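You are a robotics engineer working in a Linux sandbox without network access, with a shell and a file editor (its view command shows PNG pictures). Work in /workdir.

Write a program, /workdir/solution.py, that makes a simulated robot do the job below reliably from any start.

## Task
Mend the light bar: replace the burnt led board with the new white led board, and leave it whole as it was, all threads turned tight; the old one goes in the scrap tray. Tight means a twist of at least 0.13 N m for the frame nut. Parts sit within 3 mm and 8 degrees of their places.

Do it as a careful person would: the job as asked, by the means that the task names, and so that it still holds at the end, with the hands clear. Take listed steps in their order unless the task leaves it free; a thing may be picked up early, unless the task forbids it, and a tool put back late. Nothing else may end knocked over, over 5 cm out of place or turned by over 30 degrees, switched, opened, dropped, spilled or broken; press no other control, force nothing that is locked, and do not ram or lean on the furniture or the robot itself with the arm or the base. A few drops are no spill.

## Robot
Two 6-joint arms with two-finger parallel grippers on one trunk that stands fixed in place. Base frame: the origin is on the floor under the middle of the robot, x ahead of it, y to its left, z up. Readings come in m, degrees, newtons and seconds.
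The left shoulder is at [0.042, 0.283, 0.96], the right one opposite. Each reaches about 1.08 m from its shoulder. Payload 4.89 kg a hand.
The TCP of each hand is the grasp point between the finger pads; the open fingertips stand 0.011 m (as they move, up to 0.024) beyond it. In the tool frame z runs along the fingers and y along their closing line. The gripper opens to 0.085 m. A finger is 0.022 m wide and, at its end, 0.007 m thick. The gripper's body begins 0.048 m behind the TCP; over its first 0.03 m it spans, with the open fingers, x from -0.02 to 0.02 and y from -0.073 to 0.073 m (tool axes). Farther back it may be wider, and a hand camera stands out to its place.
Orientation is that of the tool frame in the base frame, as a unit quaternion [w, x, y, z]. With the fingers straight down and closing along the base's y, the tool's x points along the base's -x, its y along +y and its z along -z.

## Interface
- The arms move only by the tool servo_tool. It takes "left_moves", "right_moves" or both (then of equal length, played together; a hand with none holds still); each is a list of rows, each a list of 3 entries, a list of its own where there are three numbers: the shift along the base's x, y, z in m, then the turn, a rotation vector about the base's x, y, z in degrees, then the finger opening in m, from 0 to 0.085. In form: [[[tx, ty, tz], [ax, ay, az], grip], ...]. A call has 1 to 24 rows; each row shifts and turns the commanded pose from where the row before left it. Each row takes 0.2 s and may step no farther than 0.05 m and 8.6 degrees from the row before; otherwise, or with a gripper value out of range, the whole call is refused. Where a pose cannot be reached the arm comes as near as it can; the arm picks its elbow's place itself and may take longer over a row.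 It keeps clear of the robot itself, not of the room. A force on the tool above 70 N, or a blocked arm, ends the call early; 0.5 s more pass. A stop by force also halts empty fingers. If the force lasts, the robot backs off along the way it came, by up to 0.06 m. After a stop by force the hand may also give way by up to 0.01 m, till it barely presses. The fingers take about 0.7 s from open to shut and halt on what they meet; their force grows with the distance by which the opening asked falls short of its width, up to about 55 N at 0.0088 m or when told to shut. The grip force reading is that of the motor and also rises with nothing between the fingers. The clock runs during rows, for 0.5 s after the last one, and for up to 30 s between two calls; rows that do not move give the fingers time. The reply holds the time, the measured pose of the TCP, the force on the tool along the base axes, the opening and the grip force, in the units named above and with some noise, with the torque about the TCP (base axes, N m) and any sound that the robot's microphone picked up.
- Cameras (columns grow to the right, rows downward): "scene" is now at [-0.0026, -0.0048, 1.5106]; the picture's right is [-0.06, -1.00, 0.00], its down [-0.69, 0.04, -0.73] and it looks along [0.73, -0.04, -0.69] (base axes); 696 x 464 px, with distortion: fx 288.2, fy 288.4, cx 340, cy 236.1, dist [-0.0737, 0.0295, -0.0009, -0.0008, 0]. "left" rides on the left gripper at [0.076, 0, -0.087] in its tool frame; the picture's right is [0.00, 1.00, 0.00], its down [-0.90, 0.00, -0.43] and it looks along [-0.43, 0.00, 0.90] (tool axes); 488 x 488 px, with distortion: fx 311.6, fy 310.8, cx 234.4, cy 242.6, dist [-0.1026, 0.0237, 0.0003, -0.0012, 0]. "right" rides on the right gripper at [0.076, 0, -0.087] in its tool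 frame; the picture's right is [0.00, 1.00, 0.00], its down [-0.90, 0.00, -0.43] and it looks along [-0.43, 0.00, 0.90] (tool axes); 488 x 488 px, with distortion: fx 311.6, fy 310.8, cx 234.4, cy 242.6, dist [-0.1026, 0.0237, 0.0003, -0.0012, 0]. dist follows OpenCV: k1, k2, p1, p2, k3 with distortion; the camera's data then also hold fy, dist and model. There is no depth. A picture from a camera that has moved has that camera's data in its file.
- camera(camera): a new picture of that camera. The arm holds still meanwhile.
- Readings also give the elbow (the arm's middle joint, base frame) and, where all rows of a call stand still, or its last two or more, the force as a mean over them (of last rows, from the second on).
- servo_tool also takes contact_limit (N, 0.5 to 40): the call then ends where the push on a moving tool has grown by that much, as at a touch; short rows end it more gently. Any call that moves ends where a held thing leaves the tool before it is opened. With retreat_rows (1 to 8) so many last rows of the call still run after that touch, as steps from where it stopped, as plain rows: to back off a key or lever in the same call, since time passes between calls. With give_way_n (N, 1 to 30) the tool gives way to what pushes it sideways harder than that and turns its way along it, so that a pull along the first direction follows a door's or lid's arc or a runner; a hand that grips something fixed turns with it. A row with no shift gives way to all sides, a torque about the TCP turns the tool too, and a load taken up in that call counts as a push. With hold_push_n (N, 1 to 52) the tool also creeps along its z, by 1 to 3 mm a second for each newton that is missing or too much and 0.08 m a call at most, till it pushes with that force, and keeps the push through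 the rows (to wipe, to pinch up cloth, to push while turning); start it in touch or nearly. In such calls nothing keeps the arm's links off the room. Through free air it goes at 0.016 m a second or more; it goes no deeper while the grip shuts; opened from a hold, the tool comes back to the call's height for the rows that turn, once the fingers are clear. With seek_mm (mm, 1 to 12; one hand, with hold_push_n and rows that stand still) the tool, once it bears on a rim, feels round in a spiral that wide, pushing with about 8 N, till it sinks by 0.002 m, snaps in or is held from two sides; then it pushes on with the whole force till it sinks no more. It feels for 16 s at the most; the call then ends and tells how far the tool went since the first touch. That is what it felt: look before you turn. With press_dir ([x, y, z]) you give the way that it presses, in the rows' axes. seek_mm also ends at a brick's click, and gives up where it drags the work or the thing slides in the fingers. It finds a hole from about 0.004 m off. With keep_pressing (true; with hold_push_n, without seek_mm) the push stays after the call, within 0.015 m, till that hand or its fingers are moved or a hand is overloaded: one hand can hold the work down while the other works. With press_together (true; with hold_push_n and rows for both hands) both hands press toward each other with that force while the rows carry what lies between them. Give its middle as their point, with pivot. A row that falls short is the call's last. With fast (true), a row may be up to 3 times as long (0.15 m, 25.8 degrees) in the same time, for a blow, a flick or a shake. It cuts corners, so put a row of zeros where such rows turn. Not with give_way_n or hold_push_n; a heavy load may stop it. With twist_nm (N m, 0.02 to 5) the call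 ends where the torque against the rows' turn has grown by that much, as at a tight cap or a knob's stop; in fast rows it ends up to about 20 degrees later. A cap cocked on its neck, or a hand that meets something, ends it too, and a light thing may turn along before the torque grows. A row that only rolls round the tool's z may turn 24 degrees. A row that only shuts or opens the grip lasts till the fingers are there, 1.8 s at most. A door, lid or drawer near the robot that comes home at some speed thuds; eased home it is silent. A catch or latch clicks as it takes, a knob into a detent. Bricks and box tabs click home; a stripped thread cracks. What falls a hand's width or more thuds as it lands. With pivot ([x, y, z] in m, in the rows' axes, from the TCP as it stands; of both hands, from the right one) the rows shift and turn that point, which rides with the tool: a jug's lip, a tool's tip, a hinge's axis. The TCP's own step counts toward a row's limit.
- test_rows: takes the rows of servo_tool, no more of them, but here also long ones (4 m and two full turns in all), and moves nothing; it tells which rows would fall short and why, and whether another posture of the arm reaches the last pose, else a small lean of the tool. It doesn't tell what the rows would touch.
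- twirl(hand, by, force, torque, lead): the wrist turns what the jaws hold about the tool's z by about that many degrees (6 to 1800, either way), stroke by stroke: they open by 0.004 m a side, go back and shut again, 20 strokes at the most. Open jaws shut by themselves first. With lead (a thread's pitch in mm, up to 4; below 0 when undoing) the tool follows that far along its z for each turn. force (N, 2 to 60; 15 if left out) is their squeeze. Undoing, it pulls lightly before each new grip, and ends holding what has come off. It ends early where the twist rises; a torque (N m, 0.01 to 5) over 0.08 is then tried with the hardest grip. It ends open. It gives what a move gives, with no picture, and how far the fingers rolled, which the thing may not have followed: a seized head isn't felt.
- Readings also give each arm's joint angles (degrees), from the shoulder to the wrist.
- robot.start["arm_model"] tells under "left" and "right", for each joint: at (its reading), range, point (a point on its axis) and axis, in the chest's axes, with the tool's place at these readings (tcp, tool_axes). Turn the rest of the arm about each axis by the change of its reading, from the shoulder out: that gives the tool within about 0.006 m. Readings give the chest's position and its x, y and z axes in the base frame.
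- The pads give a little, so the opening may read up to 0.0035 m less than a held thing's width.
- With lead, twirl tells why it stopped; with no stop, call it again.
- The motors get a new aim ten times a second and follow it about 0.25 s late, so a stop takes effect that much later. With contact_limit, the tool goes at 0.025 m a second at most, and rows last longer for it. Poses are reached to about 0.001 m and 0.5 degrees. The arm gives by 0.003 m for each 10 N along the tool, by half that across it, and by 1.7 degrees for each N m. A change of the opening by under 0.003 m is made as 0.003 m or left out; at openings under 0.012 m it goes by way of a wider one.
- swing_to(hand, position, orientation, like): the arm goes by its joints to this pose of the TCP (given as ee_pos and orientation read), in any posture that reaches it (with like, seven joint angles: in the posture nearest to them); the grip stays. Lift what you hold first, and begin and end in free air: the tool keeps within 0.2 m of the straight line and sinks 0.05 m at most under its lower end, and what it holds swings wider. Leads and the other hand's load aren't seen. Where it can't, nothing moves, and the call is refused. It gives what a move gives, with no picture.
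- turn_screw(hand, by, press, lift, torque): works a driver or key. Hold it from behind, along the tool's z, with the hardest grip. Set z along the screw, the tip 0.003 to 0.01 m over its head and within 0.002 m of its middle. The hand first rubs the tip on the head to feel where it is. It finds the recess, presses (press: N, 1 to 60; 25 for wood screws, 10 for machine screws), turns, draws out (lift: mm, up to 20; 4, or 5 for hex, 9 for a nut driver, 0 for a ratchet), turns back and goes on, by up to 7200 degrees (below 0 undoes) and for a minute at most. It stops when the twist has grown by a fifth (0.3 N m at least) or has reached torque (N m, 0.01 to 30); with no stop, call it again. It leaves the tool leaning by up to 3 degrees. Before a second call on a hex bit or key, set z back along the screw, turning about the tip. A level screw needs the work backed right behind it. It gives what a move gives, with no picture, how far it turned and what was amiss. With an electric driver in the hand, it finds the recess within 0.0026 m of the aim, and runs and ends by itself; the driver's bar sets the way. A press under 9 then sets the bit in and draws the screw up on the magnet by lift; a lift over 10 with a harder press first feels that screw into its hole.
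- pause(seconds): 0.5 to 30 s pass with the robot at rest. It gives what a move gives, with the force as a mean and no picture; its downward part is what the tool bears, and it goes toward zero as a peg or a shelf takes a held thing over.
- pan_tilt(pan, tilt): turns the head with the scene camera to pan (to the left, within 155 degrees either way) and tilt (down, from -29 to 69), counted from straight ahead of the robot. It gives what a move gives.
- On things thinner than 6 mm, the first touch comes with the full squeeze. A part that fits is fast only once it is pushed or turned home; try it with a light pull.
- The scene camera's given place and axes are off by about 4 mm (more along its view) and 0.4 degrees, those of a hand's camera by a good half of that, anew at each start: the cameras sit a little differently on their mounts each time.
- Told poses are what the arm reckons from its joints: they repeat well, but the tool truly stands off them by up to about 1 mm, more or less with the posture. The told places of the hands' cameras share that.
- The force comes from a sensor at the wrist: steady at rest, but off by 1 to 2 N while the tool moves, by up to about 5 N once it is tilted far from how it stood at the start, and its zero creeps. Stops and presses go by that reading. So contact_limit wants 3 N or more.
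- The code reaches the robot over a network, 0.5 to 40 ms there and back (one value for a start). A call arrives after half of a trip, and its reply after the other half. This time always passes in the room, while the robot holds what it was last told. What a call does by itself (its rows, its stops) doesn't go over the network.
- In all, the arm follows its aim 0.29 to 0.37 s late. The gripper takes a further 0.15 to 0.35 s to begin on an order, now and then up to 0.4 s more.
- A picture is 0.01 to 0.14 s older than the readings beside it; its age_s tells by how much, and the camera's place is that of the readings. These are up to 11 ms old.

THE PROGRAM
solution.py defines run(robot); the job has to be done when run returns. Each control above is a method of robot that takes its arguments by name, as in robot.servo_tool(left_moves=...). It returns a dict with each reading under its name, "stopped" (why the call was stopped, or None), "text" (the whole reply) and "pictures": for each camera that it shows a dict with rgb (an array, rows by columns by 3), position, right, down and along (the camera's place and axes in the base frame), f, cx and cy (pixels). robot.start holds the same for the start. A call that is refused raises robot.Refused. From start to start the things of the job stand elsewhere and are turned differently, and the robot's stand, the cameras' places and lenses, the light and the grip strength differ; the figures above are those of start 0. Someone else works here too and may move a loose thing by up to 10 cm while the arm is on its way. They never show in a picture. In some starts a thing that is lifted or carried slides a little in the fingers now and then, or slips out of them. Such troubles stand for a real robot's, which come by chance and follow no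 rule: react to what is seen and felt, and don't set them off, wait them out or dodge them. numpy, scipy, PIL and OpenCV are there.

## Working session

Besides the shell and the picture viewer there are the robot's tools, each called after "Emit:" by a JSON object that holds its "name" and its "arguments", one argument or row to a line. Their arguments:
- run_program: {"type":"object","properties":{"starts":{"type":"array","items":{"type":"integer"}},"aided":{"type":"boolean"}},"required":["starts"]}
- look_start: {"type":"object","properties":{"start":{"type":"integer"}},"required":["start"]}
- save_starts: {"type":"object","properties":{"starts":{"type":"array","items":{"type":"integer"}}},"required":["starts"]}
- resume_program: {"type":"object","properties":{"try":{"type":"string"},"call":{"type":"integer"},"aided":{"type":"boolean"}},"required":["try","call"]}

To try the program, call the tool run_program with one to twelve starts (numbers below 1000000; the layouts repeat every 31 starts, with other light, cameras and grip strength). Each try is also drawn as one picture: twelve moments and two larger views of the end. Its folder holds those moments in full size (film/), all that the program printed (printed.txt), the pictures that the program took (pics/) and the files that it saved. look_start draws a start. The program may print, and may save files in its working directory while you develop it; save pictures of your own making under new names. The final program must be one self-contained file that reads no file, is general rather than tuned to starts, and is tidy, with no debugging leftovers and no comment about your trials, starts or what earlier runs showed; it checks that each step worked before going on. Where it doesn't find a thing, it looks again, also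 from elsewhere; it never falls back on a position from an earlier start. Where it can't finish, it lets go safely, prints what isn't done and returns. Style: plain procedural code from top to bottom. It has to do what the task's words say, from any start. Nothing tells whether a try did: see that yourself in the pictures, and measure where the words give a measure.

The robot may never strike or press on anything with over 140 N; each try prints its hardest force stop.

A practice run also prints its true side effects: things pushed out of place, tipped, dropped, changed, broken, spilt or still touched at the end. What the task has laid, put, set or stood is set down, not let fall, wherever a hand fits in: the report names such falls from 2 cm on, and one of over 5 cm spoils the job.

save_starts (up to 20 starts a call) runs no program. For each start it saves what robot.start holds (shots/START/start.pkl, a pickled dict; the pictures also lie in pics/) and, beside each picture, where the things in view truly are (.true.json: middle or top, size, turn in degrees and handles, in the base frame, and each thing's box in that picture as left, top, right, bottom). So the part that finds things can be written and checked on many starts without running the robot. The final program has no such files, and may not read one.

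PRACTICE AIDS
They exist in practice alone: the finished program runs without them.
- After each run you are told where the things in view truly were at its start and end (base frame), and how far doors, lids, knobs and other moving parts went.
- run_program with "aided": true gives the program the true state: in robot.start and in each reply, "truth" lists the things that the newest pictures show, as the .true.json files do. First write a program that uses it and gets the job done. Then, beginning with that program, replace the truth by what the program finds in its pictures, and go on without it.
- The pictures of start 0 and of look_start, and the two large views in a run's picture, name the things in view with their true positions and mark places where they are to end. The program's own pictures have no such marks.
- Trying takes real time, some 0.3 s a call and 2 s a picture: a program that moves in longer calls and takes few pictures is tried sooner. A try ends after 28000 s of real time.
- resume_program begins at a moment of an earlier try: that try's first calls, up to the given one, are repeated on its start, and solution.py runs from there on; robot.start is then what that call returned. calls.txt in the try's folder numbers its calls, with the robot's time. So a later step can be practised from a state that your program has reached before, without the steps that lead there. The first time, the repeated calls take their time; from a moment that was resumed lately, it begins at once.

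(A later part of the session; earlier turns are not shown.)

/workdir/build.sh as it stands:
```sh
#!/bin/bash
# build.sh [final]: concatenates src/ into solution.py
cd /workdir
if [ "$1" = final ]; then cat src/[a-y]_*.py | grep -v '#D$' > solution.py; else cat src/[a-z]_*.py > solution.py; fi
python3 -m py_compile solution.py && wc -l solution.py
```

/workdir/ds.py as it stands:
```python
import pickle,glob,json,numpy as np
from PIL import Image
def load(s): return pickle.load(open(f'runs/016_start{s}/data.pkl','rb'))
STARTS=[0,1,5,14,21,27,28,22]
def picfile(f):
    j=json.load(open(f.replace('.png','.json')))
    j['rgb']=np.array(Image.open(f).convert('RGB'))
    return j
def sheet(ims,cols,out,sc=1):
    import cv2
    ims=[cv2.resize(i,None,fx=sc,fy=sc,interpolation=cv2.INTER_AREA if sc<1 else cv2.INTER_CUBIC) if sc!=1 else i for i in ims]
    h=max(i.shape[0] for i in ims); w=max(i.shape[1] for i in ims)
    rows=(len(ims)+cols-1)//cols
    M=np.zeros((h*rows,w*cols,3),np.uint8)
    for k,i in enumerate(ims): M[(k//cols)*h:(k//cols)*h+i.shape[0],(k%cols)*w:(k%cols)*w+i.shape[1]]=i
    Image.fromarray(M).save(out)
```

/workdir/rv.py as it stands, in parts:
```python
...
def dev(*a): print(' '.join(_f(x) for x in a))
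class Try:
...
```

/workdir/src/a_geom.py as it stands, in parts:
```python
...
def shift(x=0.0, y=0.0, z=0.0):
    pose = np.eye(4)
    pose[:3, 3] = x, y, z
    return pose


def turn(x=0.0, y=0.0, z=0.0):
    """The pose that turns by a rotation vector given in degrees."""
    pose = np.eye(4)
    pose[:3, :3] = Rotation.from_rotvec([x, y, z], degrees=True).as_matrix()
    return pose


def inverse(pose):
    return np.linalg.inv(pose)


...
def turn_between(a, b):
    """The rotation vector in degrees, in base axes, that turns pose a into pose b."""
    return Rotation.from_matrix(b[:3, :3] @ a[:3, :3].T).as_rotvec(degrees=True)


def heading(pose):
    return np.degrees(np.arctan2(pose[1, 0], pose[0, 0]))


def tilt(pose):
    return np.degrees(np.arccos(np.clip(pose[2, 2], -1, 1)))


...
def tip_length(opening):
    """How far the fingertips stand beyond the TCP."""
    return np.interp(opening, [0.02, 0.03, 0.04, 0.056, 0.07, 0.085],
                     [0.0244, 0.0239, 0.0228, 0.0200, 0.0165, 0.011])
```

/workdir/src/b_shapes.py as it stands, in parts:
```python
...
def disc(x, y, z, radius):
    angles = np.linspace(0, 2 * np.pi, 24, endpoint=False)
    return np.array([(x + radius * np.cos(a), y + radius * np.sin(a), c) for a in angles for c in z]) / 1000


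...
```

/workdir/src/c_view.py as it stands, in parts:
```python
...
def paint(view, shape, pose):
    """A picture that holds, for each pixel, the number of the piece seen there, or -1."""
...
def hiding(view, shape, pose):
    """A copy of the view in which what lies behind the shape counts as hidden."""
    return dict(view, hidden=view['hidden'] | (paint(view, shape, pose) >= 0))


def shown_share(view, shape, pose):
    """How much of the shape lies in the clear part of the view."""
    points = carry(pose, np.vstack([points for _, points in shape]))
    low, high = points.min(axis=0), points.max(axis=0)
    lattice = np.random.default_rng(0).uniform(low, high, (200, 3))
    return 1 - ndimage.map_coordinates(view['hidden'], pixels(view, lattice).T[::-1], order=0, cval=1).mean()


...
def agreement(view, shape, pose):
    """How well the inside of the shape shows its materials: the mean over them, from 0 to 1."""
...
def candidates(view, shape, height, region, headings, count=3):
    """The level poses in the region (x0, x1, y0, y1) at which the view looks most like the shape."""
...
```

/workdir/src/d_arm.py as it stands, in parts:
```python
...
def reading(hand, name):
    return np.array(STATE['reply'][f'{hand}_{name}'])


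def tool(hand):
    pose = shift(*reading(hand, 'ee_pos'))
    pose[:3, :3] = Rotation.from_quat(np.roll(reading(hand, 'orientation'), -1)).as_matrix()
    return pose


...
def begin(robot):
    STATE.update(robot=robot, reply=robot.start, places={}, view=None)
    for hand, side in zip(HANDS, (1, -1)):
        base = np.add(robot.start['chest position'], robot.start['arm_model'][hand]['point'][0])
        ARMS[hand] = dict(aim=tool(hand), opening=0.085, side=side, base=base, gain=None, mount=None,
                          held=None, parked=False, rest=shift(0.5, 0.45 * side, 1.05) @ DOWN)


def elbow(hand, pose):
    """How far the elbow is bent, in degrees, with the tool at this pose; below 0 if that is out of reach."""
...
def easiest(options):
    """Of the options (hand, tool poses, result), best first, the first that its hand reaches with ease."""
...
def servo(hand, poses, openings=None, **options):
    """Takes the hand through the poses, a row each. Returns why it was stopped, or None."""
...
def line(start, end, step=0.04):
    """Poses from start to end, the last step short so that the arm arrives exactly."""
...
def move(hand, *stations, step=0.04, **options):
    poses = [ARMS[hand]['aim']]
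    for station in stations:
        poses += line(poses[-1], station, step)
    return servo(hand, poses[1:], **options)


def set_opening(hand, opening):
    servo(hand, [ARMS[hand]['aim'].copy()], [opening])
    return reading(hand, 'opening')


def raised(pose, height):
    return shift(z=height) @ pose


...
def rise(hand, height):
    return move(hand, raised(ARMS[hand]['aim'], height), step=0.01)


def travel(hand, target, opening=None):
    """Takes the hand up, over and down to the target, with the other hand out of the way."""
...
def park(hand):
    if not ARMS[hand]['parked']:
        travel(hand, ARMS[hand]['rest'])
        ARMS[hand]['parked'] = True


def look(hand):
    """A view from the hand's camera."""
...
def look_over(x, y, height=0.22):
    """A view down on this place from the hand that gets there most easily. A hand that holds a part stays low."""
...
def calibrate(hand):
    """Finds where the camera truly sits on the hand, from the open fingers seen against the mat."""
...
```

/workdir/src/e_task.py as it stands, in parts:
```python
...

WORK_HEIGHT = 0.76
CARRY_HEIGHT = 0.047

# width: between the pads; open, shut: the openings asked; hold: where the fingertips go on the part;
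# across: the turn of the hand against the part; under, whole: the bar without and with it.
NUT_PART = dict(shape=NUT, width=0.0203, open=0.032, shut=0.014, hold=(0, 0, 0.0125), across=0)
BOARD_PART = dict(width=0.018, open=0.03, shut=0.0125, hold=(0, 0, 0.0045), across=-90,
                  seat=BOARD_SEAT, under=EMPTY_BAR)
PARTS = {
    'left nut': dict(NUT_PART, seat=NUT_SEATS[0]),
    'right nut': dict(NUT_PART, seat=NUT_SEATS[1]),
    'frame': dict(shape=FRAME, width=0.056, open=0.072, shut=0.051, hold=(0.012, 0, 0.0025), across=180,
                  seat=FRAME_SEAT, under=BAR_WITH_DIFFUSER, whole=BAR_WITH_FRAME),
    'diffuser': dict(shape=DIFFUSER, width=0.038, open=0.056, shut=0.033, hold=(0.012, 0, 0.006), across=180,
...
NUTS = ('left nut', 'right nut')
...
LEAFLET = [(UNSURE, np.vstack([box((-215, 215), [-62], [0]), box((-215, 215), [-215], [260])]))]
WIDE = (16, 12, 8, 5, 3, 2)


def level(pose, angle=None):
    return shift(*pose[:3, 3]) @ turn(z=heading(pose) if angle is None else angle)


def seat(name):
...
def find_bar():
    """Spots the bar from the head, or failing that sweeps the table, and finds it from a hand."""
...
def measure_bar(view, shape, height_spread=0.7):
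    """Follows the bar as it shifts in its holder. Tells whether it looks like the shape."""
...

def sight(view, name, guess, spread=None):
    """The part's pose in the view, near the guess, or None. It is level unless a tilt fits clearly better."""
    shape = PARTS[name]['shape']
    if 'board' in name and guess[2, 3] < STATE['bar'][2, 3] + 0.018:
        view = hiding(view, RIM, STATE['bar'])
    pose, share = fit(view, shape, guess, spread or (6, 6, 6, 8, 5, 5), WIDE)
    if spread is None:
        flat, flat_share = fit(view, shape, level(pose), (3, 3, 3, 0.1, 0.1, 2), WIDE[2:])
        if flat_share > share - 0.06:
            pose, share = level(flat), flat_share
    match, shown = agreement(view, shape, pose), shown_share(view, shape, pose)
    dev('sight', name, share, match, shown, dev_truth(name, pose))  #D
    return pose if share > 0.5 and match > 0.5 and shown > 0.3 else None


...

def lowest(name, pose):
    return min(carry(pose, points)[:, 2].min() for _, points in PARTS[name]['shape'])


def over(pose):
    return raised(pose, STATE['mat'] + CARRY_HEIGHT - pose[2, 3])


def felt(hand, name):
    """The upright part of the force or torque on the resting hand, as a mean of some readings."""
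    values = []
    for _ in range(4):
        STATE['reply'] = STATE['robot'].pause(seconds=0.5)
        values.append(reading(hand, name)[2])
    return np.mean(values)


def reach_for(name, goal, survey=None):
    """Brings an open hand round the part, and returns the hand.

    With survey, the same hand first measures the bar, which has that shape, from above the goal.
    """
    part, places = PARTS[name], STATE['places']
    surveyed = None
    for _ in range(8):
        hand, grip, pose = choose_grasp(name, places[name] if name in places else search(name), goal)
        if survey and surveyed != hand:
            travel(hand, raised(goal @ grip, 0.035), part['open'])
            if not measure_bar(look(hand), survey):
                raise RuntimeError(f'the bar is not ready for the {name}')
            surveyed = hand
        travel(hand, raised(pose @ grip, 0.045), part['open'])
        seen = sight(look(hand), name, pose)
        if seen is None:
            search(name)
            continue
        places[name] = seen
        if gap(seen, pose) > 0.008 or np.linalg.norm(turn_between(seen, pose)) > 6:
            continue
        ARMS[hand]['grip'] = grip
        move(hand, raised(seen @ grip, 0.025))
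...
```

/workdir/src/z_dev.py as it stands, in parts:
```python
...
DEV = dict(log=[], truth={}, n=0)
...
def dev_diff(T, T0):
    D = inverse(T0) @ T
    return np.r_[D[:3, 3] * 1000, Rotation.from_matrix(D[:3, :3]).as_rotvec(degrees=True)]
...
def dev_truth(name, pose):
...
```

```bash
cd /workdir && python3 - <<'E'
p='src/e_task.py'; s=open(p).read()
head=s[:s.index("def sight(")]
head=head.replace("""WORK_HEIGHT = 0.76
CARRY_HEIGHT = 0.047
""","""WORK_HEIGHT = 0.76
""").replace("""# across: the turn of the hand against the part; under, whole: the bar without and with it.
NUT_PART = dict(shape=NUT, width=0.0203, open=0.032, shut=0.014, hold=(0, 0, 0.0125), across=0)
BOARD_PART = dict(width=0.018, open=0.03, shut=0.0125, hold=(0, 0, 0.0045), across=-90,
""","""# across: the turn of the hand against the part; carry: its height over the mat on the way;
# under, whole: the bar without and with it.
NUT_PART = dict(shape=NUT, width=0.0203, open=0.032, shut=0.014, hold=(0, 0, 0.0125), across=0, carry=0.046)
BOARD_PART = dict(width=0.018, open=0.03, shut=0.0125, hold=(0, 0, 0.0045), across=-90, carry=0.049,
""").replace("""across=180,
                  seat=FRAME_SEAT""","""across=180,
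                  carry=0.055, seat=FRAME_SEAT""").replace("""across=180,
                     seat=DIFFUSER_SEAT""","""across=180,
                     carry=0.049, seat=DIFFUSER_SEAT""").replace("""WIDE = (16, 12, 8, 5, 3, 2)
""","""WIDE = (16, 12, 8, 5, 3, 2)

# The middle of a nut's head, and how a nut may rest: upright, on its head or on its side.
HEAD = shift(z=0.0165)
NUT_RESTS = ([np.eye(4), shift(z=0.021) @ turn(y=180)]
             + [turn(z=angle) @ shift(z=0.0102) @ turn(y=80) @ inverse(HEAD) for angle in range(0, 360, 45)])
""")
open(p,'w').write(head+'''def lowest(name, pose):
    return min(carry(pose, points)[:, 2].min() for _, points in PARTS[name]['shape'])


def fit_nut(view, guess):
    """The pose of a nut that rests in any way at about the guess, and the share of its edges seen."""
    eye, head = view['pose'][:3, 3], (guess @ HEAD)[:3, 3]
    ground = lowest(NUTS[0], guess)
    guesses = [guess]
    for rest in NUT_RESTS:
        x, y, _ = eye + (head - eye) * (ground + (rest @ HEAD)[2, 3] - eye[2]) / (head[2] - eye[2])
        guesses.append(shift(x, y, ground) @ rest)
    fits = []
    for each in guesses:
        slant = 15 if 30 < tilt(each) < 150 else 0.1
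        fits.append(fit(view, NUT, each, (4, 4, 2, slant, slant, 0.1), WIDE))
    dev('   nut fits', np.array([share for _, share in fits]))  #D
    return max(fits, key=lambda found: found[1] + 0.04 * (tilt(found[0]) < 30) + 0.02 * (found is fits[0]))


def sight(view, name, guess, spread=None):
    """The part's pose in the view, near the guess, or None. It is level unless a tilt fits clearly better."""
    shape = PARTS[name]['shape']
    if 'board' in name and guess[2, 3] < STATE['bar'][2, 3] + 0.018:
        view = hiding(view, RIM, STATE['bar'])
    if spread:
        pose, share = fit(view, shape, guess, spread, WIDE)
    elif name in NUTS:
        pose, share = fit_nut(view, guess)
    else:
        pose, share = fit(view, shape, guess, (6, 6, 6, 8, 5, 5), WIDE)
        flat, flat_share = fit(view, shape, level(pose), (3, 3, 3, 0.1, 0.1, 2), WIDE[2:])
        if flat_share > share - 0.06:
            pose, share = level(flat), flat_share
    match, shown = agreement(view, shape, pose), shown_share(view, shape, pose)
    dev('sight', name, share, match, shown, dev_truth(name, pose))  #D
    return pose if share > 0.5 and match > 0.5 and shown > 0.3 else None


def spot(view, name):
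    """The part's pose anywhere in the view, on the mat or else on the bar, or None."""
    x, y = STATE['bar'][:2, 3]
    view = hiding(view, LEAFLET, STATE['bar'])
    for other in NUTS:
        if other != name:
            view = hiding(view, [(UNSURE, disc(0, 0, (0, 23), 13))], STATE['places'][other])
    headings = [0] if name in NUTS else range(0, 180, 8)
    for height, region in ((0, (x - 0.24, x + 0.2, y - 0.55, y + 0.55)), (0.03, (x - 0.06, x + 0.06, y - 0.14, y + 0.14))):
        for guess in candidates(view, PARTS[name]['shape'], STATE['mat'] + height, region, headings):
            pose = sight(view, name, guess)
            if pose is not None:
                return pose
    return None


def search(name):
    """Looks for the part in the last view and then along the mat, nearest its last place first."""
    dev('search', name)  #D
    last = STATE['places'].get(name, STATE['bar'] @ shift(-0.25))
    pose = spot(STATE['view'], name)
    stations = [sorted((carry(STATE['bar'], [along, out, 0]) for along in alongs),
                       key=lambda place: np.linalg.norm(place - last[:3, 3]))
                for out, alongs in ((0.05, (-0.25, 0, 0.25)), (-0.01, (-0.38, -0.12, 0.12, 0.38)))]
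    for place in stations[0] + stations[1]:
        if pose is None:
            pose = spot(look_over(*place[:2]), name)
    if pose is None:
        raise RuntimeError(f'the {name} was not found')
    STATE['places'][name] = pose
    return pose


def locate(name, guess):
    """Notes where the part is: near the guess in the last view, or wherever a search finds it."""
    seen = sight(STATE['view'], name, guess)
    STATE['places'][name] = search(name) if seen is None else seen
    return STATE['places'][name]


def free_place(name, near):
    """A bare place on the mat where the part can be laid down."""
    if name in NUTS:
        length, width = 56, 44
        offers = [(along, out) for along in np.arange(-0.129, 0.3, 0.043) for out in (0.068, 0.11)]
    else:
        length, width = 210, 84
        offers = [(0.24, 0)] + [(along, 0.095) for along in (0.24, 0.12, 0, -0.12, -0.24)] + [(-0.24, 0)]
    room = [(MAT, box((-length / 2, length / 2), (-width / 2, width / 2), (0, 4)))]
    places = sorted((STATE['bar'] @ shift(along, out) for along, out in offers), key=lambda place: gap(place, near))
    view, covered = STATE['view'], []
    for place in places:
        if shown_share(view, room, place) < 0.85:
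            view = look_over(*place[:2, 3])
        inside = (paint(view, room, place) >= 0) & ~view['hidden']
        other = ndimage.binary_opening(view['likely'][MAT] < 0.2, iterations=2)
        covered.append(length * width * ((other & inside).sum() + 1) / (inside.sum() + 1))
        dev('free', name, place, covered[-1])  #D
        if covered[-1] < 80:
            break
    if min(covered) > 0.08 * length * width:
        raise RuntimeError(f'there is no room to lay the {name} down')
    return places[np.argmin(covered)]


# ---------------------------------------------------------------- handling parts

def pinch(width, lean):
    """The tool's pose that has its fingertips just round the origin, leaning about its closing line."""
    return turn(y=-lean) @ DOWN @ shift(z=0.004 - tip_length(width))


def grasp(name, lean):
    """The tool's pose in the part's frame."""
    part = PARTS[name]
    return (shift(*part['hold']) @ shift(z=0.004 + 0.008 * abs(np.sin(np.radians(lean))))
            @ turn(z=part['across']) @ pinch(part['width'], lean))


def facing(hand, pose, more=0):
    """The upright pose at this place whose x points away from the hand's shoulder, turned by some more."""
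    away = pose[:3, 3] - ARMS[hand]['base']
    return level(pose, np.degrees(np.arctan2(away[1], away[0])) + more)


def choose_grasp(name, pose, goal):
    """The hand and grasp that serve at the part's pose and at its goal, and that pose, turned to suit."""
    options = []
    for hand in HANDS:
        if name in NUTS:
            ends = [facing(hand, place, more) for place in (pose, goal) for more in (-45, 45)]
            choices = [(lean, facing(hand, pose), ends) for lean in (0, 4, 7, 10, 13, 16)]
        else:
            choices = [(lean, pose @ turn(z=flip), [pose @ turn(z=flip), goal])
                       for lean in range(-25, 26, 5) for flip in (0, 180)]
        for lean, turned, places in choices:
            grip = grasp(name, lean)
            poses = [raised(place @ grip, height) for place in places for height in (0, 0.045)]
            slant = max(180 - tilt(each) for each in poses)
            cost = slant + np.linalg.norm(turn_between(poses[0], poses[-1])) / 20 + 3 * ARMS[hand]['parked']
            options.append((cost, (hand, poses, (grip, turned))))
    hand, (grip, turned) = easiest([option for _, option in sorted(options, key=lambda option: option[0])])
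    dev('grasp', name, hand, 180 - tilt(grip), elbow(hand, turned @ grip), elbow(hand, goal @ grip))  #D
    return hand, grip, turned


def holding(hand):
    name = ARMS[hand]['held']
    return name is not None and abs(reading(hand, 'opening') - PARTS[name]['width']) < 0.003


def in_hand(hand):
    """The pose of the part that the hand holds."""
    return tool(hand) @ inverse(ARMS[hand]['grip'])


def over(name, pose):
    """The pose at carrying height above this one."""
    return raised(pose, STATE['mat'] + PARTS[name]['carry'] - lowest(name, pose))


def felt(hand, name):
    """The upright part of the force or torque on the resting hand, as a mean of some readings."""
    values = []
    for _ in range(3):
        STATE['reply'] = STATE['robot'].pause(seconds=0.5)
        values.append(reading(hand, name)[2])
    return np.mean(values)


def approach(hand, name, pose, grip):
    """Looks at the part from close above and brings the open fingers round it. Tells whether they are there."""
    travel(hand, raised(pose @ grip, 0.045), PARTS[name]['open'])
    look(hand)
    seen = locate(name, pose)
    if gap(seen, pose) > 0.008 or np.linalg.norm(turn_between(seen, pose)) > 8 or gap(tool(hand), seen @ grip) > 0.06:
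        return False
    ARMS[hand]['grip'] = grip
    move(hand, raised(seen @ grip, 0.03))
    if not move(hand, seen @ grip, step=0.004, contact_limit=5):
        return True
    nearly = gap(tool(hand), seen @ grip) < 0.003
    rise(hand, 0.0015 if nearly else 0.03)
    ARMS[hand]['grip'] = inverse(seen) @ ARMS[hand]['aim']
    return nearly


def reach_for(name, goal, survey=None):
    """Brings an open hand round the part, and returns the hand.

    With survey, the same hand first measures the bar, which has that shape, from above the goal.
    """
    places, surveyed = STATE['places'], None
    if name not in places:
        search(name)
    for _ in range(8):
        if name in NUTS and tilt(places[name]) > 30:
            stand_up(name)
        hand, grip, pose = choose_grasp(name, places[name], goal)
        if survey and surveyed != hand:
            travel(hand, raised(goal @ grip, 0.035), PARTS[name]['open'])
            if not measure_bar(look(hand), survey):
                raise RuntimeError(f'the bar is not ready for the {name}')
            surveyed = hand
        if approach(hand, name, pose, grip):
            return hand
    raise RuntimeError(f'the fingers could not be brought round the {name}')


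def check_grip(hand):
    """Sees how the part sits in the fingers. Returns how far its corners have slid, or None if it isn't seen."""
    arm = ARMS[hand]
    name, believed = arm['held'], in_hand(hand)
    closing = np.abs(arm['grip'][:3, 1])
    spread = np.concatenate([3.5 - 3.2 * closing, 0.3 + 5 * closing])
    seen = sight(look(hand), name, believed, tuple(spread))
    if seen is None or not holding(hand):
        return None
    dev('   slid', dev_diff(seen, believed))  #D
    arm['grip'] = inverse(seen) @ tool(hand)
    STATE['view'] = hiding(STATE['view'], PARTS[name]['shape'], seen)
    corners = PARTS[name]['shape'][0][1]
    return np.linalg.norm(carry(seen, corners) - carry(believed, corners), axis=1).max()


def lift(hand, name):
    """Shuts the fingers on the part and raises it to carrying height. Tells whether it is held there."""
    arm = ARMS[hand]
    arm['held'] = name
    set_opening(hand, PARTS[name]['shut'])
    for _ in range(3):
        if not holding(hand):
            break
        height = over(name, in_hand(hand))[2, 3] - in_hand(hand)[2, 3]
        if move(hand, raised(arm['aim'], max(height, 0.003)), step=0.004, contact_limit=8):
            break
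        slid = check_grip(hand)
        if slid is None:
            break
        if slid < 0.003:
            return True
    if holding(hand):
        lower(hand, STATE['places'][name])
    release(hand)
    return False


def release(hand):
    """Opens the fingers, draws the hand up and sees where the part is."""
    arm = ARMS[hand]
    name, pose = arm['held'], in_hand(hand)
    if not holding(hand):
        dev('LOST', name)  #D
        pose = raised(pose, STATE['mat'] - lowest(name, pose))
    STATE['places'][name] = pose
    set_opening(hand, PARTS[name]['open'])
    arm['held'] = None
    rise(hand, 0.045)
    look(hand)
    return locate(name, pose)


def bring(hand, place):
    """Carries the held part until it hangs over the place. Tells whether it is seen to be there."""
    arm = ARMS[hand]
    pose = over(arm['held'], place)
    for _ in range(4):
        start = arm['aim'].copy()
        stopped = move(hand, pose @ arm['grip'], step=0.02, contact_limit=6)
        if not holding(hand):
            return False
        if stopped:
            dev('NOTE carry stopped')  #D
            pose = raised(pose, 0.008)
            move(hand, raised(line(arm['aim'], start, 0.008)[0], 0.008))
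        slid = check_grip(hand)
        if slid is None:
            return False
        if slid < 0.003 and not stopped:
            return True
    return False


def lower(hand, pose, slow=0.012):
    """Lowers the held part, the last stretch slowly, until it bears. Returns how far it then is above the pose."""
    target = pose @ ARMS[hand]['grip']
    move(hand, raised(target, ARMS[hand]['aim'][2, 3] - target[2, 3]))
    stopped = move(hand, raised(target, min(slow, ARMS[hand]['aim'][2, 3] - target[2, 3])), step=0.005, contact_limit=3.5)
    for _ in range(1 if stopped else 2):
        if holding(hand):
            move(hand, raised(target, -0.003), step=0.002, contact_limit=3.5)
        height = tool(hand)[2, 3] - target[2, 3]
        if height < 0.003:
            break
    dev('lowered', height * 1000, dev_diff(tool(hand), target))  #D
    return height


def lay_down(hand, place):
    """Sets the held part down at the place, or at another if that is taken. Tells whether it lies there."""
    name = ARMS[hand]['held']
    for _ in range(3):
        bring(hand, place)
        if not holding(hand) or lower(hand, place) < 0.008 or not holding(hand):
            break
        move(hand, over(name, place) @ ARMS[hand]['grip'], step=0.01)
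        place = shift(*free_place(name, place)[:2, 3] - place[:2, 3]) @ place
    seen = release(hand)
    return gap(seen, place) < 0.01 and abs(tilt(seen) - tilt(place)) < 25


def stand_up(name):
    """Sets a fallen nut on its foot again, by quarter turns of the left hand over a clear part of the mat."""
    dev('NOTE stand up', name)  #D
    places, width = STATE['places'], NUT_PART['width']
    ground = free_place('frame', STATE['bar'] @ shift(0.24, 0.1))
    for attempt in range(12):
        nut = places[name]
        if tilt(nut) < 30:
            return
        head, axis, on_head = (nut @ HEAD)[:3, 3], nut[:3, 2], tilt(nut) > 150
        foot_side = 60 if on_head else np.degrees(np.arctan2(-axis[1], -axis[0]))
        if gap(nut, ground) < 0.04 and abs(foot_side - 60) < 25:
            hand, lean = 'left', 30 - (0 if on_head else 90 - tilt(nut))
            start = shift(*head[:2], STATE['mat'] + 0.011) @ turn(z=foot_side) @ pinch(width, lean)
            end = level(ground, 130) @ pinch(width, -60)
        else:
            middle = shift(*head[:2], lowest(name, nut) + (0.008 if on_head else 0.0102))
            sides = [foot_side + 90 * (attempt // 2 % 2) + flip for flip in (0, 180)]
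            pairs = [(middle @ turn(z=side) @ pinch(width, lean), level(ground, 60 + side - foot_side) @ pinch(width, lean))
                     for lean in (0, 10, -10, 20, -20) for side in sides]
            hand, (start, end) = easiest([(each, pair, pair) for pair in pairs for each in HANDS])
        grip = inverse(nut) @ start
        goal = end @ inverse(grip)
        if approach(hand, name, nut, grip) and lift(hand, name):
            lay_down(hand, raised(goal, STATE['mat'] - lowest(name, goal)))
    raise RuntimeError(f'the {name} could not be stood up')


# ---------------------------------------------------------------- the steps of the job

def lay_aside(name):
    """Takes the part off the bar, or from wherever it has got to, and lays it on the mat."""
    STATE['places'].setdefault(name, seat(name))
    for _ in range(6):
        place = free_place(name, seat(name) if name in NUTS else STATE['bar'] @ shift(0.3, 0.1))
        hand = reach_for(name, place)
        if lift(hand, name) and lay_down(hand, facing(hand, place) if name in NUTS else place):
            return
    raise RuntimeError(f'the {name} could not be laid aside')


def tray_floor():
    tray = STATE['places']['tray']
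    return shift(*tray[:2, 3], STATE['mat'] + 0.004) @ turn(z=heading(tray) % 180)


def scrap(name):
    """Takes the part out of the bar and lays it in the tray."""
    places = STATE['places']
    places.setdefault(name, seat(name))
    search('tray')
    for _ in range(6):
        hand = reach_for(name, tray_floor())
        if not lift(hand, name):
            continue
        for _ in range(4):
            expected = places['tray']
            if bring(hand, tray_floor()) and gap(locate('tray', expected), expected) < 0.008:
                if lower(hand, tray_floor()) < 0.006:
                    break
            if not holding(hand):
                break
        else:
            lay_down(hand, free_place(name, tray_floor()))
            continue
        part = release(hand)
        locate('tray', places['tray'])
        if gap(part, tray_floor()) < 0.02 and tilt(part) < 8:
            return
    raise RuntimeError(f'the {name} could not be put in the tray')


def seated(name):
    """Whether the part lies on its seat in the bar."""
    off = inverse(seat(name)) @ STATE['places'][name]
    ends = carry(off, [(-0.07, 0, 0), (0.07, 0, 0)])
    dev('   seated?', name, ends[:, 1:].ravel() * 1000, off[0, 3] * 1000, tilt(off))  #D
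    return np.abs(ends[:, 1:]).max() < 0.0035 and abs(off[0, 3]) < 0.003


def put_on(name):
    """Takes the part up and seats it on the pins or studs of the bar."""
    part = PARTS[name]
    for _ in range(6):
        hand = reach_for(name, seat(name), part['under'])
        if not lift(hand, name):
            continue
        home = False
        for x, y in ((0, 0), (0, 0), (0, 1), (0, -1), (1, 0), (-1, 0)):
            goal = seat(name) @ shift(x / 1000, y / 1000)
            home = bring(hand, goal) and lower(hand, goal, 0.02) < 0.004
            if home or not holding(hand):
                break
            move(hand, over(name, goal) @ ARMS[hand]['grip'], step=0.005)
        if holding(hand) and not home:
            lay_down(hand, free_place(name, STATE['places'][name]))
            continue
        release(hand)
        if measure_bar(STATE['view'], part['whole']) and seated(name):
            return
        if gap(STATE['places'][name], seat(name)) < 0.06:
            lay_aside(name)
    raise RuntimeError(f'the {name} could not be seated')


def swing(hand, nut, start, end):
    """Poses that take the hand round the nut's axis, from one angle to another."""
    angles = np.linspace(start, end, int(abs(end - start) / 8.3) + 2)
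    return [facing(hand, nut, angle) @ ARMS[hand]['grip'] for angle in angles]


def stroke(hand, nut, start, end, shut, **options):
    """Opens, swings round the nut's axis to the start angle, grips and turns to the end angle."""
    arm = ARMS[hand]
    now = heading(inverse(facing(hand, nut)) @ arm['aim'] @ inverse(arm['grip']))
    back, forth = [arm['aim'].copy()] + swing(hand, nut, now, start)[1:], swing(hand, nut, start, end)
    return servo(hand, back + forth, [0.029] * len(back) + [shut] * len(forth), **options)


def comes_off(hand):
    """Tries the nut with a light pull."""
    idle = felt(hand, 'wrist_force')
    rise(hand, 0.004)
    pull = idle - felt(hand, 'wrist_force')
    dev('pull', pull)  #D
    if pull > 1.8:
        rise(hand, -0.004)
    return pull <= 1.8


def unscrew(name):
    """Runs the nut off its stud and stands it on the mat."""
    place = free_place(name, seat(name))
    hand = reach_for(name, place)
    nut = STATE['places'][name]
    for count in range(1, 50):
        stroke(hand, raised(nut, min(0.0002 * count, 0.004)), -45, 45, 0.0 if count < 3 else 0.015)
        if count >= 25 and count % 5 == 0 and comes_off(hand):
            break
    else:
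        raise RuntimeError(f'the {name} does not come off')
    STATE['places'][name] = raised(nut, 0.004)
    if not (lift(hand, name) and lay_down(hand, facing(hand, place))):
        lay_aside(name)


def start_nut(name):
    """Sets the nut on its stud and gives it a first quarter turn. Returns the hand, which still holds it."""
    for _ in range(6):
        hand = reach_for(name, seat(name))
        if not lift(hand, name):
            continue
        if bring(hand, facing(hand, seat(name))) and measure_bar(STATE['view'], BAR_WITH_FRAME):
            nut = raised(seat(name), 0.004)
            if lower(hand, facing(hand, nut, 45), 0.004) < 0.004 and holding(hand):
                servo(hand, swing(hand, raised(in_hand(hand), -0.0005) @ np.eye(4), 45, -45))
                return hand
        if holding(hand):
            lay_down(hand, facing(hand, free_place(name, seat(name))))
        else:
            release(hand)
    raise RuntimeError(f'the {name} could not be set on its stud')


def tighten(hand, nut):
    """Turns the nut in small steps with the hardest grip. Returns the greatest twist that it took."""
    greatest = 0
    for _ in range(3):
        set_opening(hand, 0.029)
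        idle = felt(hand, 'wrist_torque')
        stroke(hand, nut, 45, 45, 0.0)
        twists = [0]
        for angle in range(41, -46, -4):
            servo(hand, [facing(hand, nut, angle) @ ARMS[hand]['grip']])
            twists.append(reading(hand, 'wrist_torque')[2] - idle)
            greatest = max(greatest, np.mean(twists[-2:]))
            if greatest > 0.22:
                break
        dev('twists', idle, np.array(twists))  #D
        if greatest > 0.18:
            break
    return greatest


def screw_on(name):
    """Starts the nut on its stud, runs it down and tightens it."""
    for _ in range(4):
        hand = start_nut(name)
        nut, twist = shift(*seat(name)[:2, 3], in_hand(hand)[2, 3]), 0
        for count in range(1, 32):
            stopped = stroke(hand, raised(nut, -min(0.0002 * count, 0.004)), 45, -45, 0.015, twist_nm=0.08)
            if not holding(hand) or (stopped and count < 16):
                break
            if stopped:
                twist = tighten(hand, raised(nut, -0.004))
                break
        dev('strokes', count, twist)  #D
        off = inverse(seat(name)) @ release(hand)
        dev('   nut off seat', off[:3, 3] * 1000)  #D
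        if twist > 0.17 and np.linalg.norm(off[:3, 3]) < 0.003:
            return
        if np.linalg.norm(off[:3, 3]) < 0.008:
            unscrew(name)
    raise RuntimeError(f'the {name} could not be tightened')


def prepare():
    """Finds the bar and fits the hands' cameras."""
    for hand in HANDS:
        park(hand)
    find_bar()
    for hand in reversed(HANDS):
        calibrate(hand)
    if not measure_bar(look_over(*STATE['bar'][:2, 3], 0.12), WHOLE_BAR, 5):
        raise RuntimeError('the light bar could not be measured')
    STATE['mat'] = STATE['bar'][2, 3]
    STATE['places'].update({name: seat(name) for name in NUTS})


def let_go():
    """Sets down whatever is still held and takes both hands clear."""
    for hand, arm in ARMS.items():
        if holding(hand):
            move(hand, raised(arm['aim'], STATE['mat'] - 0.003 - lowest(arm['held'], in_hand(hand))),
                 step=0.003, contact_limit=3.5)
        set_opening(hand, min(reading(hand, 'opening') + 0.012, 0.085))
        arm['held'] = None
    for hand in sorted(HANDS, key=lambda hand: tool(hand)[2, 3]):
        park(hand)


STEPS = [(unscrew, 'left nut'), (unscrew, 'right nut'), (lay_aside, 'frame'), (lay_aside, 'diffuser'),
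         (scrap, 'burnt board'), (put_on, 'white board'), (put_on, 'diffuser'), (put_on, 'frame'),
         (screw_on, 'left nut'), (screw_on, 'right nut')]


def run(robot):
    begin(robot)
    steps = list(STEPS)
    try:
        prepare()
        while steps:
            step, name = steps[0]
            dev('=====', step.__name__, name)  #D
            step(name)
            steps.pop(0)
        print('The light bar is mended.')
    except (RuntimeError, robot.Refused) as problem:
        print(f'Stopped because {problem}.')
        print('Not done:', ', '.join(f"{step.__name__.replace('_', ' ')} {name}" for step, name in steps))
    let_go()


''')
s=open(p).read()
s=s.replace("servo(hand, swing(hand, raised(in_hand(hand), -0.0005) @ np.eye(4), 45, -45))","servo(hand, swing(hand, shift(*nut[:2, 3], in_hand(hand)[2, 3] - 0.0005), 45, -45)[1:])")
open(p,'w').write(s)
E
./build.sh; cat > t10.py <<'E'
from rv import *
import rv,time,sys
# nut hypotheses on upright nuts; free places
for s in (0,3,6,13,20,24,27):
    S=Try(f'runs/018_start{s}'); L=open(f'runs/018_start{s}/log.txt').read().split('\n')
    ns=[int(l.split()[0][1:]) for l in L if ' sight ' in l and ' nut ' in l]
    for n in [n for n in ns if not S.shots[n]['held']][:5]:
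        v=S.view(n); tl=S.shots[n]['tool']
        t=min([t for t in DEV['truth'] if t['name']=='frame nut'],key=lambda t:np.linalg.norm(np.array(t['centre'])-tl[:3,3]))
        T=shift(*t['centre'][:2],t['foot_top_z'][0])@shift(.002,-.001,-.001)
        t0=time.time(); print(s,n,end=' '); p,sh=fit_nut(v,T)
print(time.time()-t0)
E
python3 t10.py
```

```text
1233 solution.py
0 20    nut fits [0.88 0.88 0.62 0.34 0.22 0.24 0.41 0.41 0.24 0.34 0.29]
0 86    nut fits [0.98 0.98 0.67 0.28 0.20 0.24 0.39 0.39 0.29 0.15 0.28]
0 92    nut fits [0.88 0.88 0.59 0.34 0.15 0.31 0.40 0.40 0.20 0.17 0.33]
0 142    nut fits [1.00 1.00 0.57 0.26 0.20 0.33 0.45 0.33 0.24 0.16 0.36]
0 267    nut fits [0.95 0.95 0.62 0.30 0.13 0.28 0.34 0.40 0.27 0.19 0.30]
3 20    nut fits [0.90 0.90 0.68 0.33 0.19 0.21 0.33 0.41 0.26 0.17 0.30]
3 70    nut fits [0.97 0.97 0.67 0.40 0.21 0.21 0.39 0.44 0.29 0.15 0.29]
3 76    nut fits [0.95 0.95 0.53 0.42 0.19 0.24 0.32 0.36 0.28 0.17 0.42]
3 126    nut fits [1.00 1.00 0.42 0.38 0.15 0.21 0.34 0.37 0.26 0.21 0.40]
3 271    nut fits [0.95 0.95 0.74 0.39 0.23 0.21 0.37 0.45 0.34 0.15 0.25]
6 20    nut fits [0.93 0.93 0.70 0.39 0.20 0.27 0.36 0.41 0.32 0.33 0.29]
6 70    nut fits [1.00 1.00 0.65 0.29 0.19 0.27 0.34 0.40 0.29 0.19 0.26]
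6 76    nut fits [0.98 0.98 0.57 0.29 0.14 0.28 0.41 0.42 0.29 0.14 0.29]
6 126    nut fits [1.00 1.00 0.47 0.35 0.14 0.34 0.44 0.39 0.28 0.16 0.38]
6 269    nut fits [0.95 0.95 0.61 0.31 0.19 0.26 0.42 0.47 0.27 0.20 0.26]
13 20    nut fits [0.85 0.85 0.62 0.32 0.17 0.29 0.27 0.45 0.29 0.19 0.22]
13 70    nut fits [0.97 0.97 0.68 0.32 0.19 0.22 0.34 0.49 0.31 0.23 0.28]
13 76    nut fits [0.98 0.98 0.48 0.35 0.17 0.23 0.35 0.45 0.28 0.21 0.46]
13 126    nut fits [1.00 1.00 0.30 0.44 0.19 0.23 0.34 0.35 0.26 0.17 0.38]
13 256    nut fits [1.00 1.00 0.66 0.36 0.17 0.22 0.36 0.50 0.33 0.19 0.21]
20 20    nut fits [0.88 0.88 0.62 0.36 0.17 0.24 0.34 0.47 0.26 0.15 0.27]
20 86    nut fits [1.00 1.00 0.70 0.29 0.17 0.28 0.43 0.38 0.27 0.17 0.26]
20 93    nut fits [0.88 0.88 0.55 0.23 0.23 0.15 0.28 0.36 0.43 0.31 0.17]
20 143    nut fits [0.97 0.97 0.63 0.27 0.28 0.15 0.24 0.43 0.52 0.47 0.19]
20 274    nut fits [1.00 1.00 0.68 0.30 0.13 0.30 0.37 0.40 0.30 0.17 0.29]
24 20    nut fits [0.90 0.90 0.69 0.34 0.15 0.24 0.44 0.43 0.27 0.23 0.27]
24 70    nut fits [0.95 0.95 0.68 0.32 0.20 0.26 0.40 0.43 0.33 0.19 0.26]
24 76    nut fits [0.92 0.92 0.57 0.30 0.19 0.34 0.44 0.40 0.30 0.19 0.32]
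24 126    nut fits [1.00 1.00 0.69 0.25 0.20 0.29 0.39 0.38 0.35 0.19 0.31]
24 256    nut fits [1.00 1.00 0.64 0.26 0.19 0.28 0.33 0.48 0.33 0.17 0.32]
27 23    nut fits [0.90 0.90 0.60 0.30 0.20 0.27 0.40 0.49 0.22 0.17 0.30]
27 73    nut fits [0.98 0.98 0.68 0.28 0.15 0.24 0.40 0.43 0.33 0.17 0.32]
27 80    nut fits [0.86 0.86 0.56 0.26 0.24 0.25 0.25 0.30 0.41 0.32 0.12]
27 130    nut fits [0.98 0.98 0.60 0.32 0.31 0.18 0.25 0.43 0.48 0.34 0.17]
27 257    nut fits [1.00 1.00 0.71 0.28 0.17 0.24 0.43 0.47 0.30 0.21 0.33]
0.18699431419372559
```

```bash
cd /workdir && python3 - <<'E'
p='src/e_task.py'; s=open(p).read()
s=s.replace("""    for rest in NUT_RESTS:
        x, y, _ = eye + (head - eye) * (ground + (rest @ HEAD)[2, 3] - eye[2]) / (head[2] - eye[2])
        guesses.append(shift(x, y, ground) @ rest)
""","""    for rest in NUT_RESTS:
        x, y, _ = eye + (head - eye) * (ground + (rest @ HEAD)[2, 3] - eye[2]) / (head[2] - eye[2])
        if tilt(inverse(guess) @ rest) > 20:
            guesses.append(shift(x, y, ground) @ rest)
""").replace("""    guesses = [guess]
    for rest""","""    guesses = [level(guess) if tilt(guess) < 30 else guess]
    for rest""")
open(p,'w').write(s)
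E
cat > exp_drop.py <<'E'

def drop_test(name):
    rng = np.random.default_rng(int(abs(STATE['robot'].start['left_ee_pos'][0]) * 1e4))
    for k in range(3):
        hand = reach_for(name, seat(name))
        if not lift(hand, name): continue
        place = STATE['bar'] @ shift(rng.uniform(0.03, 0.12), [0.07, 0.05, 0.0][k]) if k < 2 else seat(name) @ shift(0.003, 0.004)
        bring(hand, facing(hand, place))
        a = ARMS[hand]['aim']
        move(hand, shift(*a[:3, 3]) @ turn(*rng.normal(0, 6, 2)) @ shift(*-a[:3, 3]) @ a)
        servo(hand, [ARMS[hand]['aim'].copy()] * 2, [0.026, 0.014])
        dev('NOTE dropped', k)
        release(hand)
        lay_aside(name)
        dev('NOTE recovered', k, dev_truth(name, STATE['places'][name]))
STEPS[:] = [(unscrew, 'left nut'), (drop_test, 'left nut'), (screw_on, 'left nut')]
E
./build.sh && cat exp_drop.py >> solution.py
```

```text
1234 solution.py
```

Emit:
{"name": "run_program", "arguments": {
  "starts": [1,5,3,8,13,24],
  "aided": true
}}

```text
start 1: the program ran to its end; ended at 654 s after 266 calls; force stops 1, the hardest at 70 N; side effects: none; picture: runs/020_start1/film.png
truly, at the start (base frame, m): white led board middle [0.659, -0.134, 0.772], turned -71.0 degrees; opal diffuser middle [0.77, 0.04, 0.791], turned -90.0 degrees; clamp frame middle [0.77, 0.04, 0.788], turned -90.0 degrees; frame nut middle [0.77, 0.126, 0.803], turned -90.0 degrees; frame nut middle [0.77, -0.046, 0.803], turned -90.0 degrees; lightbar scrap top [0.772, -0.215, 0.764], turned -90.0 degrees; light bar board middle [0.725, 0.04, 0.759], turned -90.0 degrees; scrap tray middle [0.772, -0.215, 0.773], turned -90.0 degrees; light bar housing middle [0.77, 0.04, 0.779], turned -90.0 degrees
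truly, at the end (base frame, m): white led board middle [0.659, -0.134, 0.772], turned -71.0 degrees; opal diffuser middle [0.77, 0.039, 0.791], turned -90.0 degrees; clamp frame middle [0.771, 0.039, 0.788], turned -90.0 degrees; frame nut middle [0.771, 0.125, 0.803], turned -136.0 degrees; frame nut middle [0.77, -0.047, 0.803], turned -90.0 degrees; lightbar scrap top [0.772, -0.215, 0.764], turned -90.0 degrees
truly, parts that move: near dimmer dial turns from -120 (shut) to 120 (open) degrees: 0 at the start, 0 to 0 on the way, 0 at the end; near light switch turns from -12 (shut) to 12 (open) degrees: 12 at the start, 12 to 12 on the way, 12 at the end
The light bar is mended.

start 5: the program ran to its end; ended at 418 s after 217 calls; force stops 0; side effects: none; picture: runs/020_start5/film.png
truly, at the start (base frame, m): white led board middle [0.715, -0.14, 0.771], turned 87.0 degrees; opal diffuser middle [0.82, 0.19, 0.791], turned -90.0 degrees; clamp frame middle [0.82, 0.19, 0.788], turned -90.0 degrees; frame nut middle [0.82, 0.276, 0.803], turned -90.0 degrees; frame nut middle [0.82, 0.104, 0.803], turned -90.0 degrees; lightbar scrap top [0.822, -0.065, 0.764], turned -90.0 degrees; light bar board middle [0.775, 0.19, 0.759], turned -90.0 degrees; light bar housing middle [0.82, 0.19, 0.779], turned -90.0 degrees; scrap tray middle [0.822, -0.065, 0.773], turned -90.0 degrees
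truly, at the end (base frame, m): white led board middle [0.715, -0.14, 0.771], turned 87.0 degrees; opal diffuser middle [0.82, 0.19, 0.791], turned -90.0 degrees; clamp frame middle [0.82, 0.19, 0.788], turned -90.0 degrees; frame nut middle [0.759, 0.246, 0.769], turned 113.0 degrees; frame nut middle [0.82, 0.104, 0.803], turned -90.0 degrees; lightbar scrap top [0.822, -0.065, 0.764], turned -90.0 degrees
truly, parts that move: near light switch turns from -12 (shut) to 12 (open) degrees: 12 at the start, 12 to 12 on the way, 12 at the end
Stopped because the fingers could not be brought round the left nut.
Not done: drop test left nut, screw on left nut

start 3: the program ran to its end; ended at 438 s after 211 calls; force stops 0; side effects: none; picture: runs/020_start3/film.png
truly, at the start (base frame, m): white led board middle [0.782, 0.039, 0.767], turned 90.0 degrees; opal diffuser middle [0.92, 0.19, 0.791], turned -90.0 degrees; clamp frame middle [0.92, 0.19, 0.788], turned -90.0 degrees; frame nut middle [0.92, 0.276, 0.803], turned -90.0 degrees; frame nut middle [0.92, 0.104, 0.803], turned -90.0 degrees; lightbar scrap top [0.922, -0.065, 0.764], turned -90.0 degrees
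truly, at the end (base frame, m): white led board middle [0.782, 0.039, 0.767], turned 90.0 degrees; opal diffuser middle [0.92, 0.19, 0.791], turned -90.0 degrees; clamp frame middle [0.92, 0.19, 0.788], turned -90.0 degrees; frame nut middle [0.868, 0.261, 0.77], turned 12.0 degrees; frame nut middle [0.92, 0.104, 0.803], turned -90.0 degrees; lightbar scrap top [0.922, -0.065, 0.764], turned -90.0 degrees
truly, parts that move: near dimmer dial turns from -120 (shut) to 120 (open) degrees: 0 at the start, 0 to 0 on the way, 0 at the end
Stopped because the fingers could not be brought round the left nut.
Not done: drop test left nut, screw on left nut

start 8: the program ran to its end; ended at 376 s after 170 calls; force stops 0; side effects: none; picture: runs/020_start8/film.png
truly, at the start (base frame, m): white led board middle [0.794, -0.21, 0.772], turned 90.0 degrees; opal diffuser middle [0.87, -0.01, 0.791], turned -90.0 degrees; clamp frame middle [0.87, -0.01, 0.788], turned -90.0 degrees; frame nut middle [0.87, 0.076, 0.803], turned -90.0 degrees; frame nut middle [0.87, -0.096, 0.803], turned -90.0 degrees; lightbar scrap top [0.872, -0.265, 0.764], turned -90.0 degrees; scrap tray middle [0.872, -0.265, 0.773], turned -90.0 degrees
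truly, at the end (base frame, m): white led board middle [0.794, -0.21, 0.772], turned 90.0 degrees; opal diffuser middle [0.87, -0.011, 0.791], turned -90.0 degrees; clamp frame middle [0.87, -0.011, 0.788], turned -90.0 degrees; frame nut middle [0.822, 0.039, 0.77], turned -29.0 degrees; frame nut middle [0.87, -0.097, 0.803], turned -90.0 degrees; lightbar scrap top [0.872, -0.265, 0.764], turned -90.0 degrees
Stopped because the left nut could not be stood up.
Not done: drop test left nut, screw on left nut

start 13: the program ran to its end; ended at 510 s after 275 calls; force stops 0; side effects: none; picture: runs/020_start13/film.png
truly, at the start (base frame, m): white led board middle [0.826, -0.188, 0.772], turned 88.0 degrees; opal diffuser middle [0.92, 0.14, 0.791], turned -90.0 degrees; clamp frame middle [0.92, 0.14, 0.788], turned -90.0 degrees; frame nut middle [0.92, 0.226, 0.803], turned -90.0 degrees; frame nut middle [0.92, 0.054, 0.803], turned -90.0 degrees; lightbar scrap top [0.818, 0.015, 0.764], turned 84.0 degrees; scrap tray middle [0.818, 0.015, 0.773], turned 84.0 degrees
truly, at the end (base frame, m): white led board middle [0.826, -0.188, 0.772], turned 88.0 degrees; opal diffuser middle [0.92, 0.139, 0.791], turned -90.0 degrees; clamp frame middle [0.92, 0.139, 0.788], turned -90.0 degrees; frame nut middle [0.872, 0.218, 0.77], turned 40.0 degrees; frame nut middle [0.92, 0.053, 0.803], turned -90.0 degrees; lightbar scrap top [0.818, 0.015, 0.764], turned 84.0 degrees
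Stopped because the left nut could not be stood up.
Not done: drop test left nut, screw on left nut

start 24: the program ran to its end; ended at 623 s after 283 calls; force stops 0; side effects: none; picture: runs/020_start24/film.png
truly, at the start (base frame, m): white led board middle [0.638, -0.215, 0.768], turned -89.0 degrees; opal diffuser middle [0.77, 0.14, 0.791], turned -90.0 degrees; clamp frame middle [0.77, 0.14, 0.788], turned -90.0 degrees; frame nut middle [0.77, 0.226, 0.803], turned -90.0 degrees; frame nut middle [0.77, 0.054, 0.803], turned -90.0 degrees; lightbar scrap top [0.761, -0.095, 0.764], turned 93.0 degrees; mug middle [0.93, 0.55, 0.797], turned -30.0 degrees; sticky notes middle [0.92, 0.41, 0.755], turned -97.0 degrees; rechargeable battery middle [0.875, 0.635, 0.775], turned -90.0 degrees; scrap tray middle [0.761, -0.095, 0.773], turned 93.0 degrees; light bar housing middle [0.77, 0.14, 0.779], turned -90.0 degrees; light bar board middle [0.725, 0.14, 0.759], turned -90.0 degrees; rechargeable battery middle [0.875, 0.67, 0.775], turned -90.0 degrees; right spring contact middle [0.879, 0.744, 0.824], slid to -0.0 (shut 0.0, open 0.004); light bar leaflet middle [0.926, 0.14, 0.883], turned -90.0 degrees; left spring contact middle [0.879, 0.766, 0.824], slid to -0.0 (shut 0.0, open 0.004)
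truly, at the end (base frame, m): white led board middle [0.638, -0.215, 0.768], turned -89.0 degrees; opal diffuser middle [0.771, 0.139, 0.791], turned -90.0 degrees; clamp frame middle [0.771, 0.139, 0.788], turned -90.0 degrees; frame nut middle [0.771, 0.225, 0.803], turned -67.0 degrees; frame nut middle [0.771, 0.053, 0.803], turned -90.0 degrees; lightbar scrap top [0.761, -0.095, 0.764], turned 93.0 degrees
truly, parts that move: right spring contact slides from 0 (shut) to 4 (open) mm: -0 at the start, -0 to -0 on the way, -0 at the end; left spring contact slides from 0 (shut) to 4 (open) mm: -0 at the start, -0 to -0 on the way, -0 at the end; near dimmer dial turns from -120 (shut) to 120 (open) degrees: 0 at the start, 0 to 0 on the way, 0 at the end; near light switch turns from -12 (shut) to 12 (open) degrees: 12 at the start, 12 to 12 on the way, 12 at the end
The light bar is mended.
```

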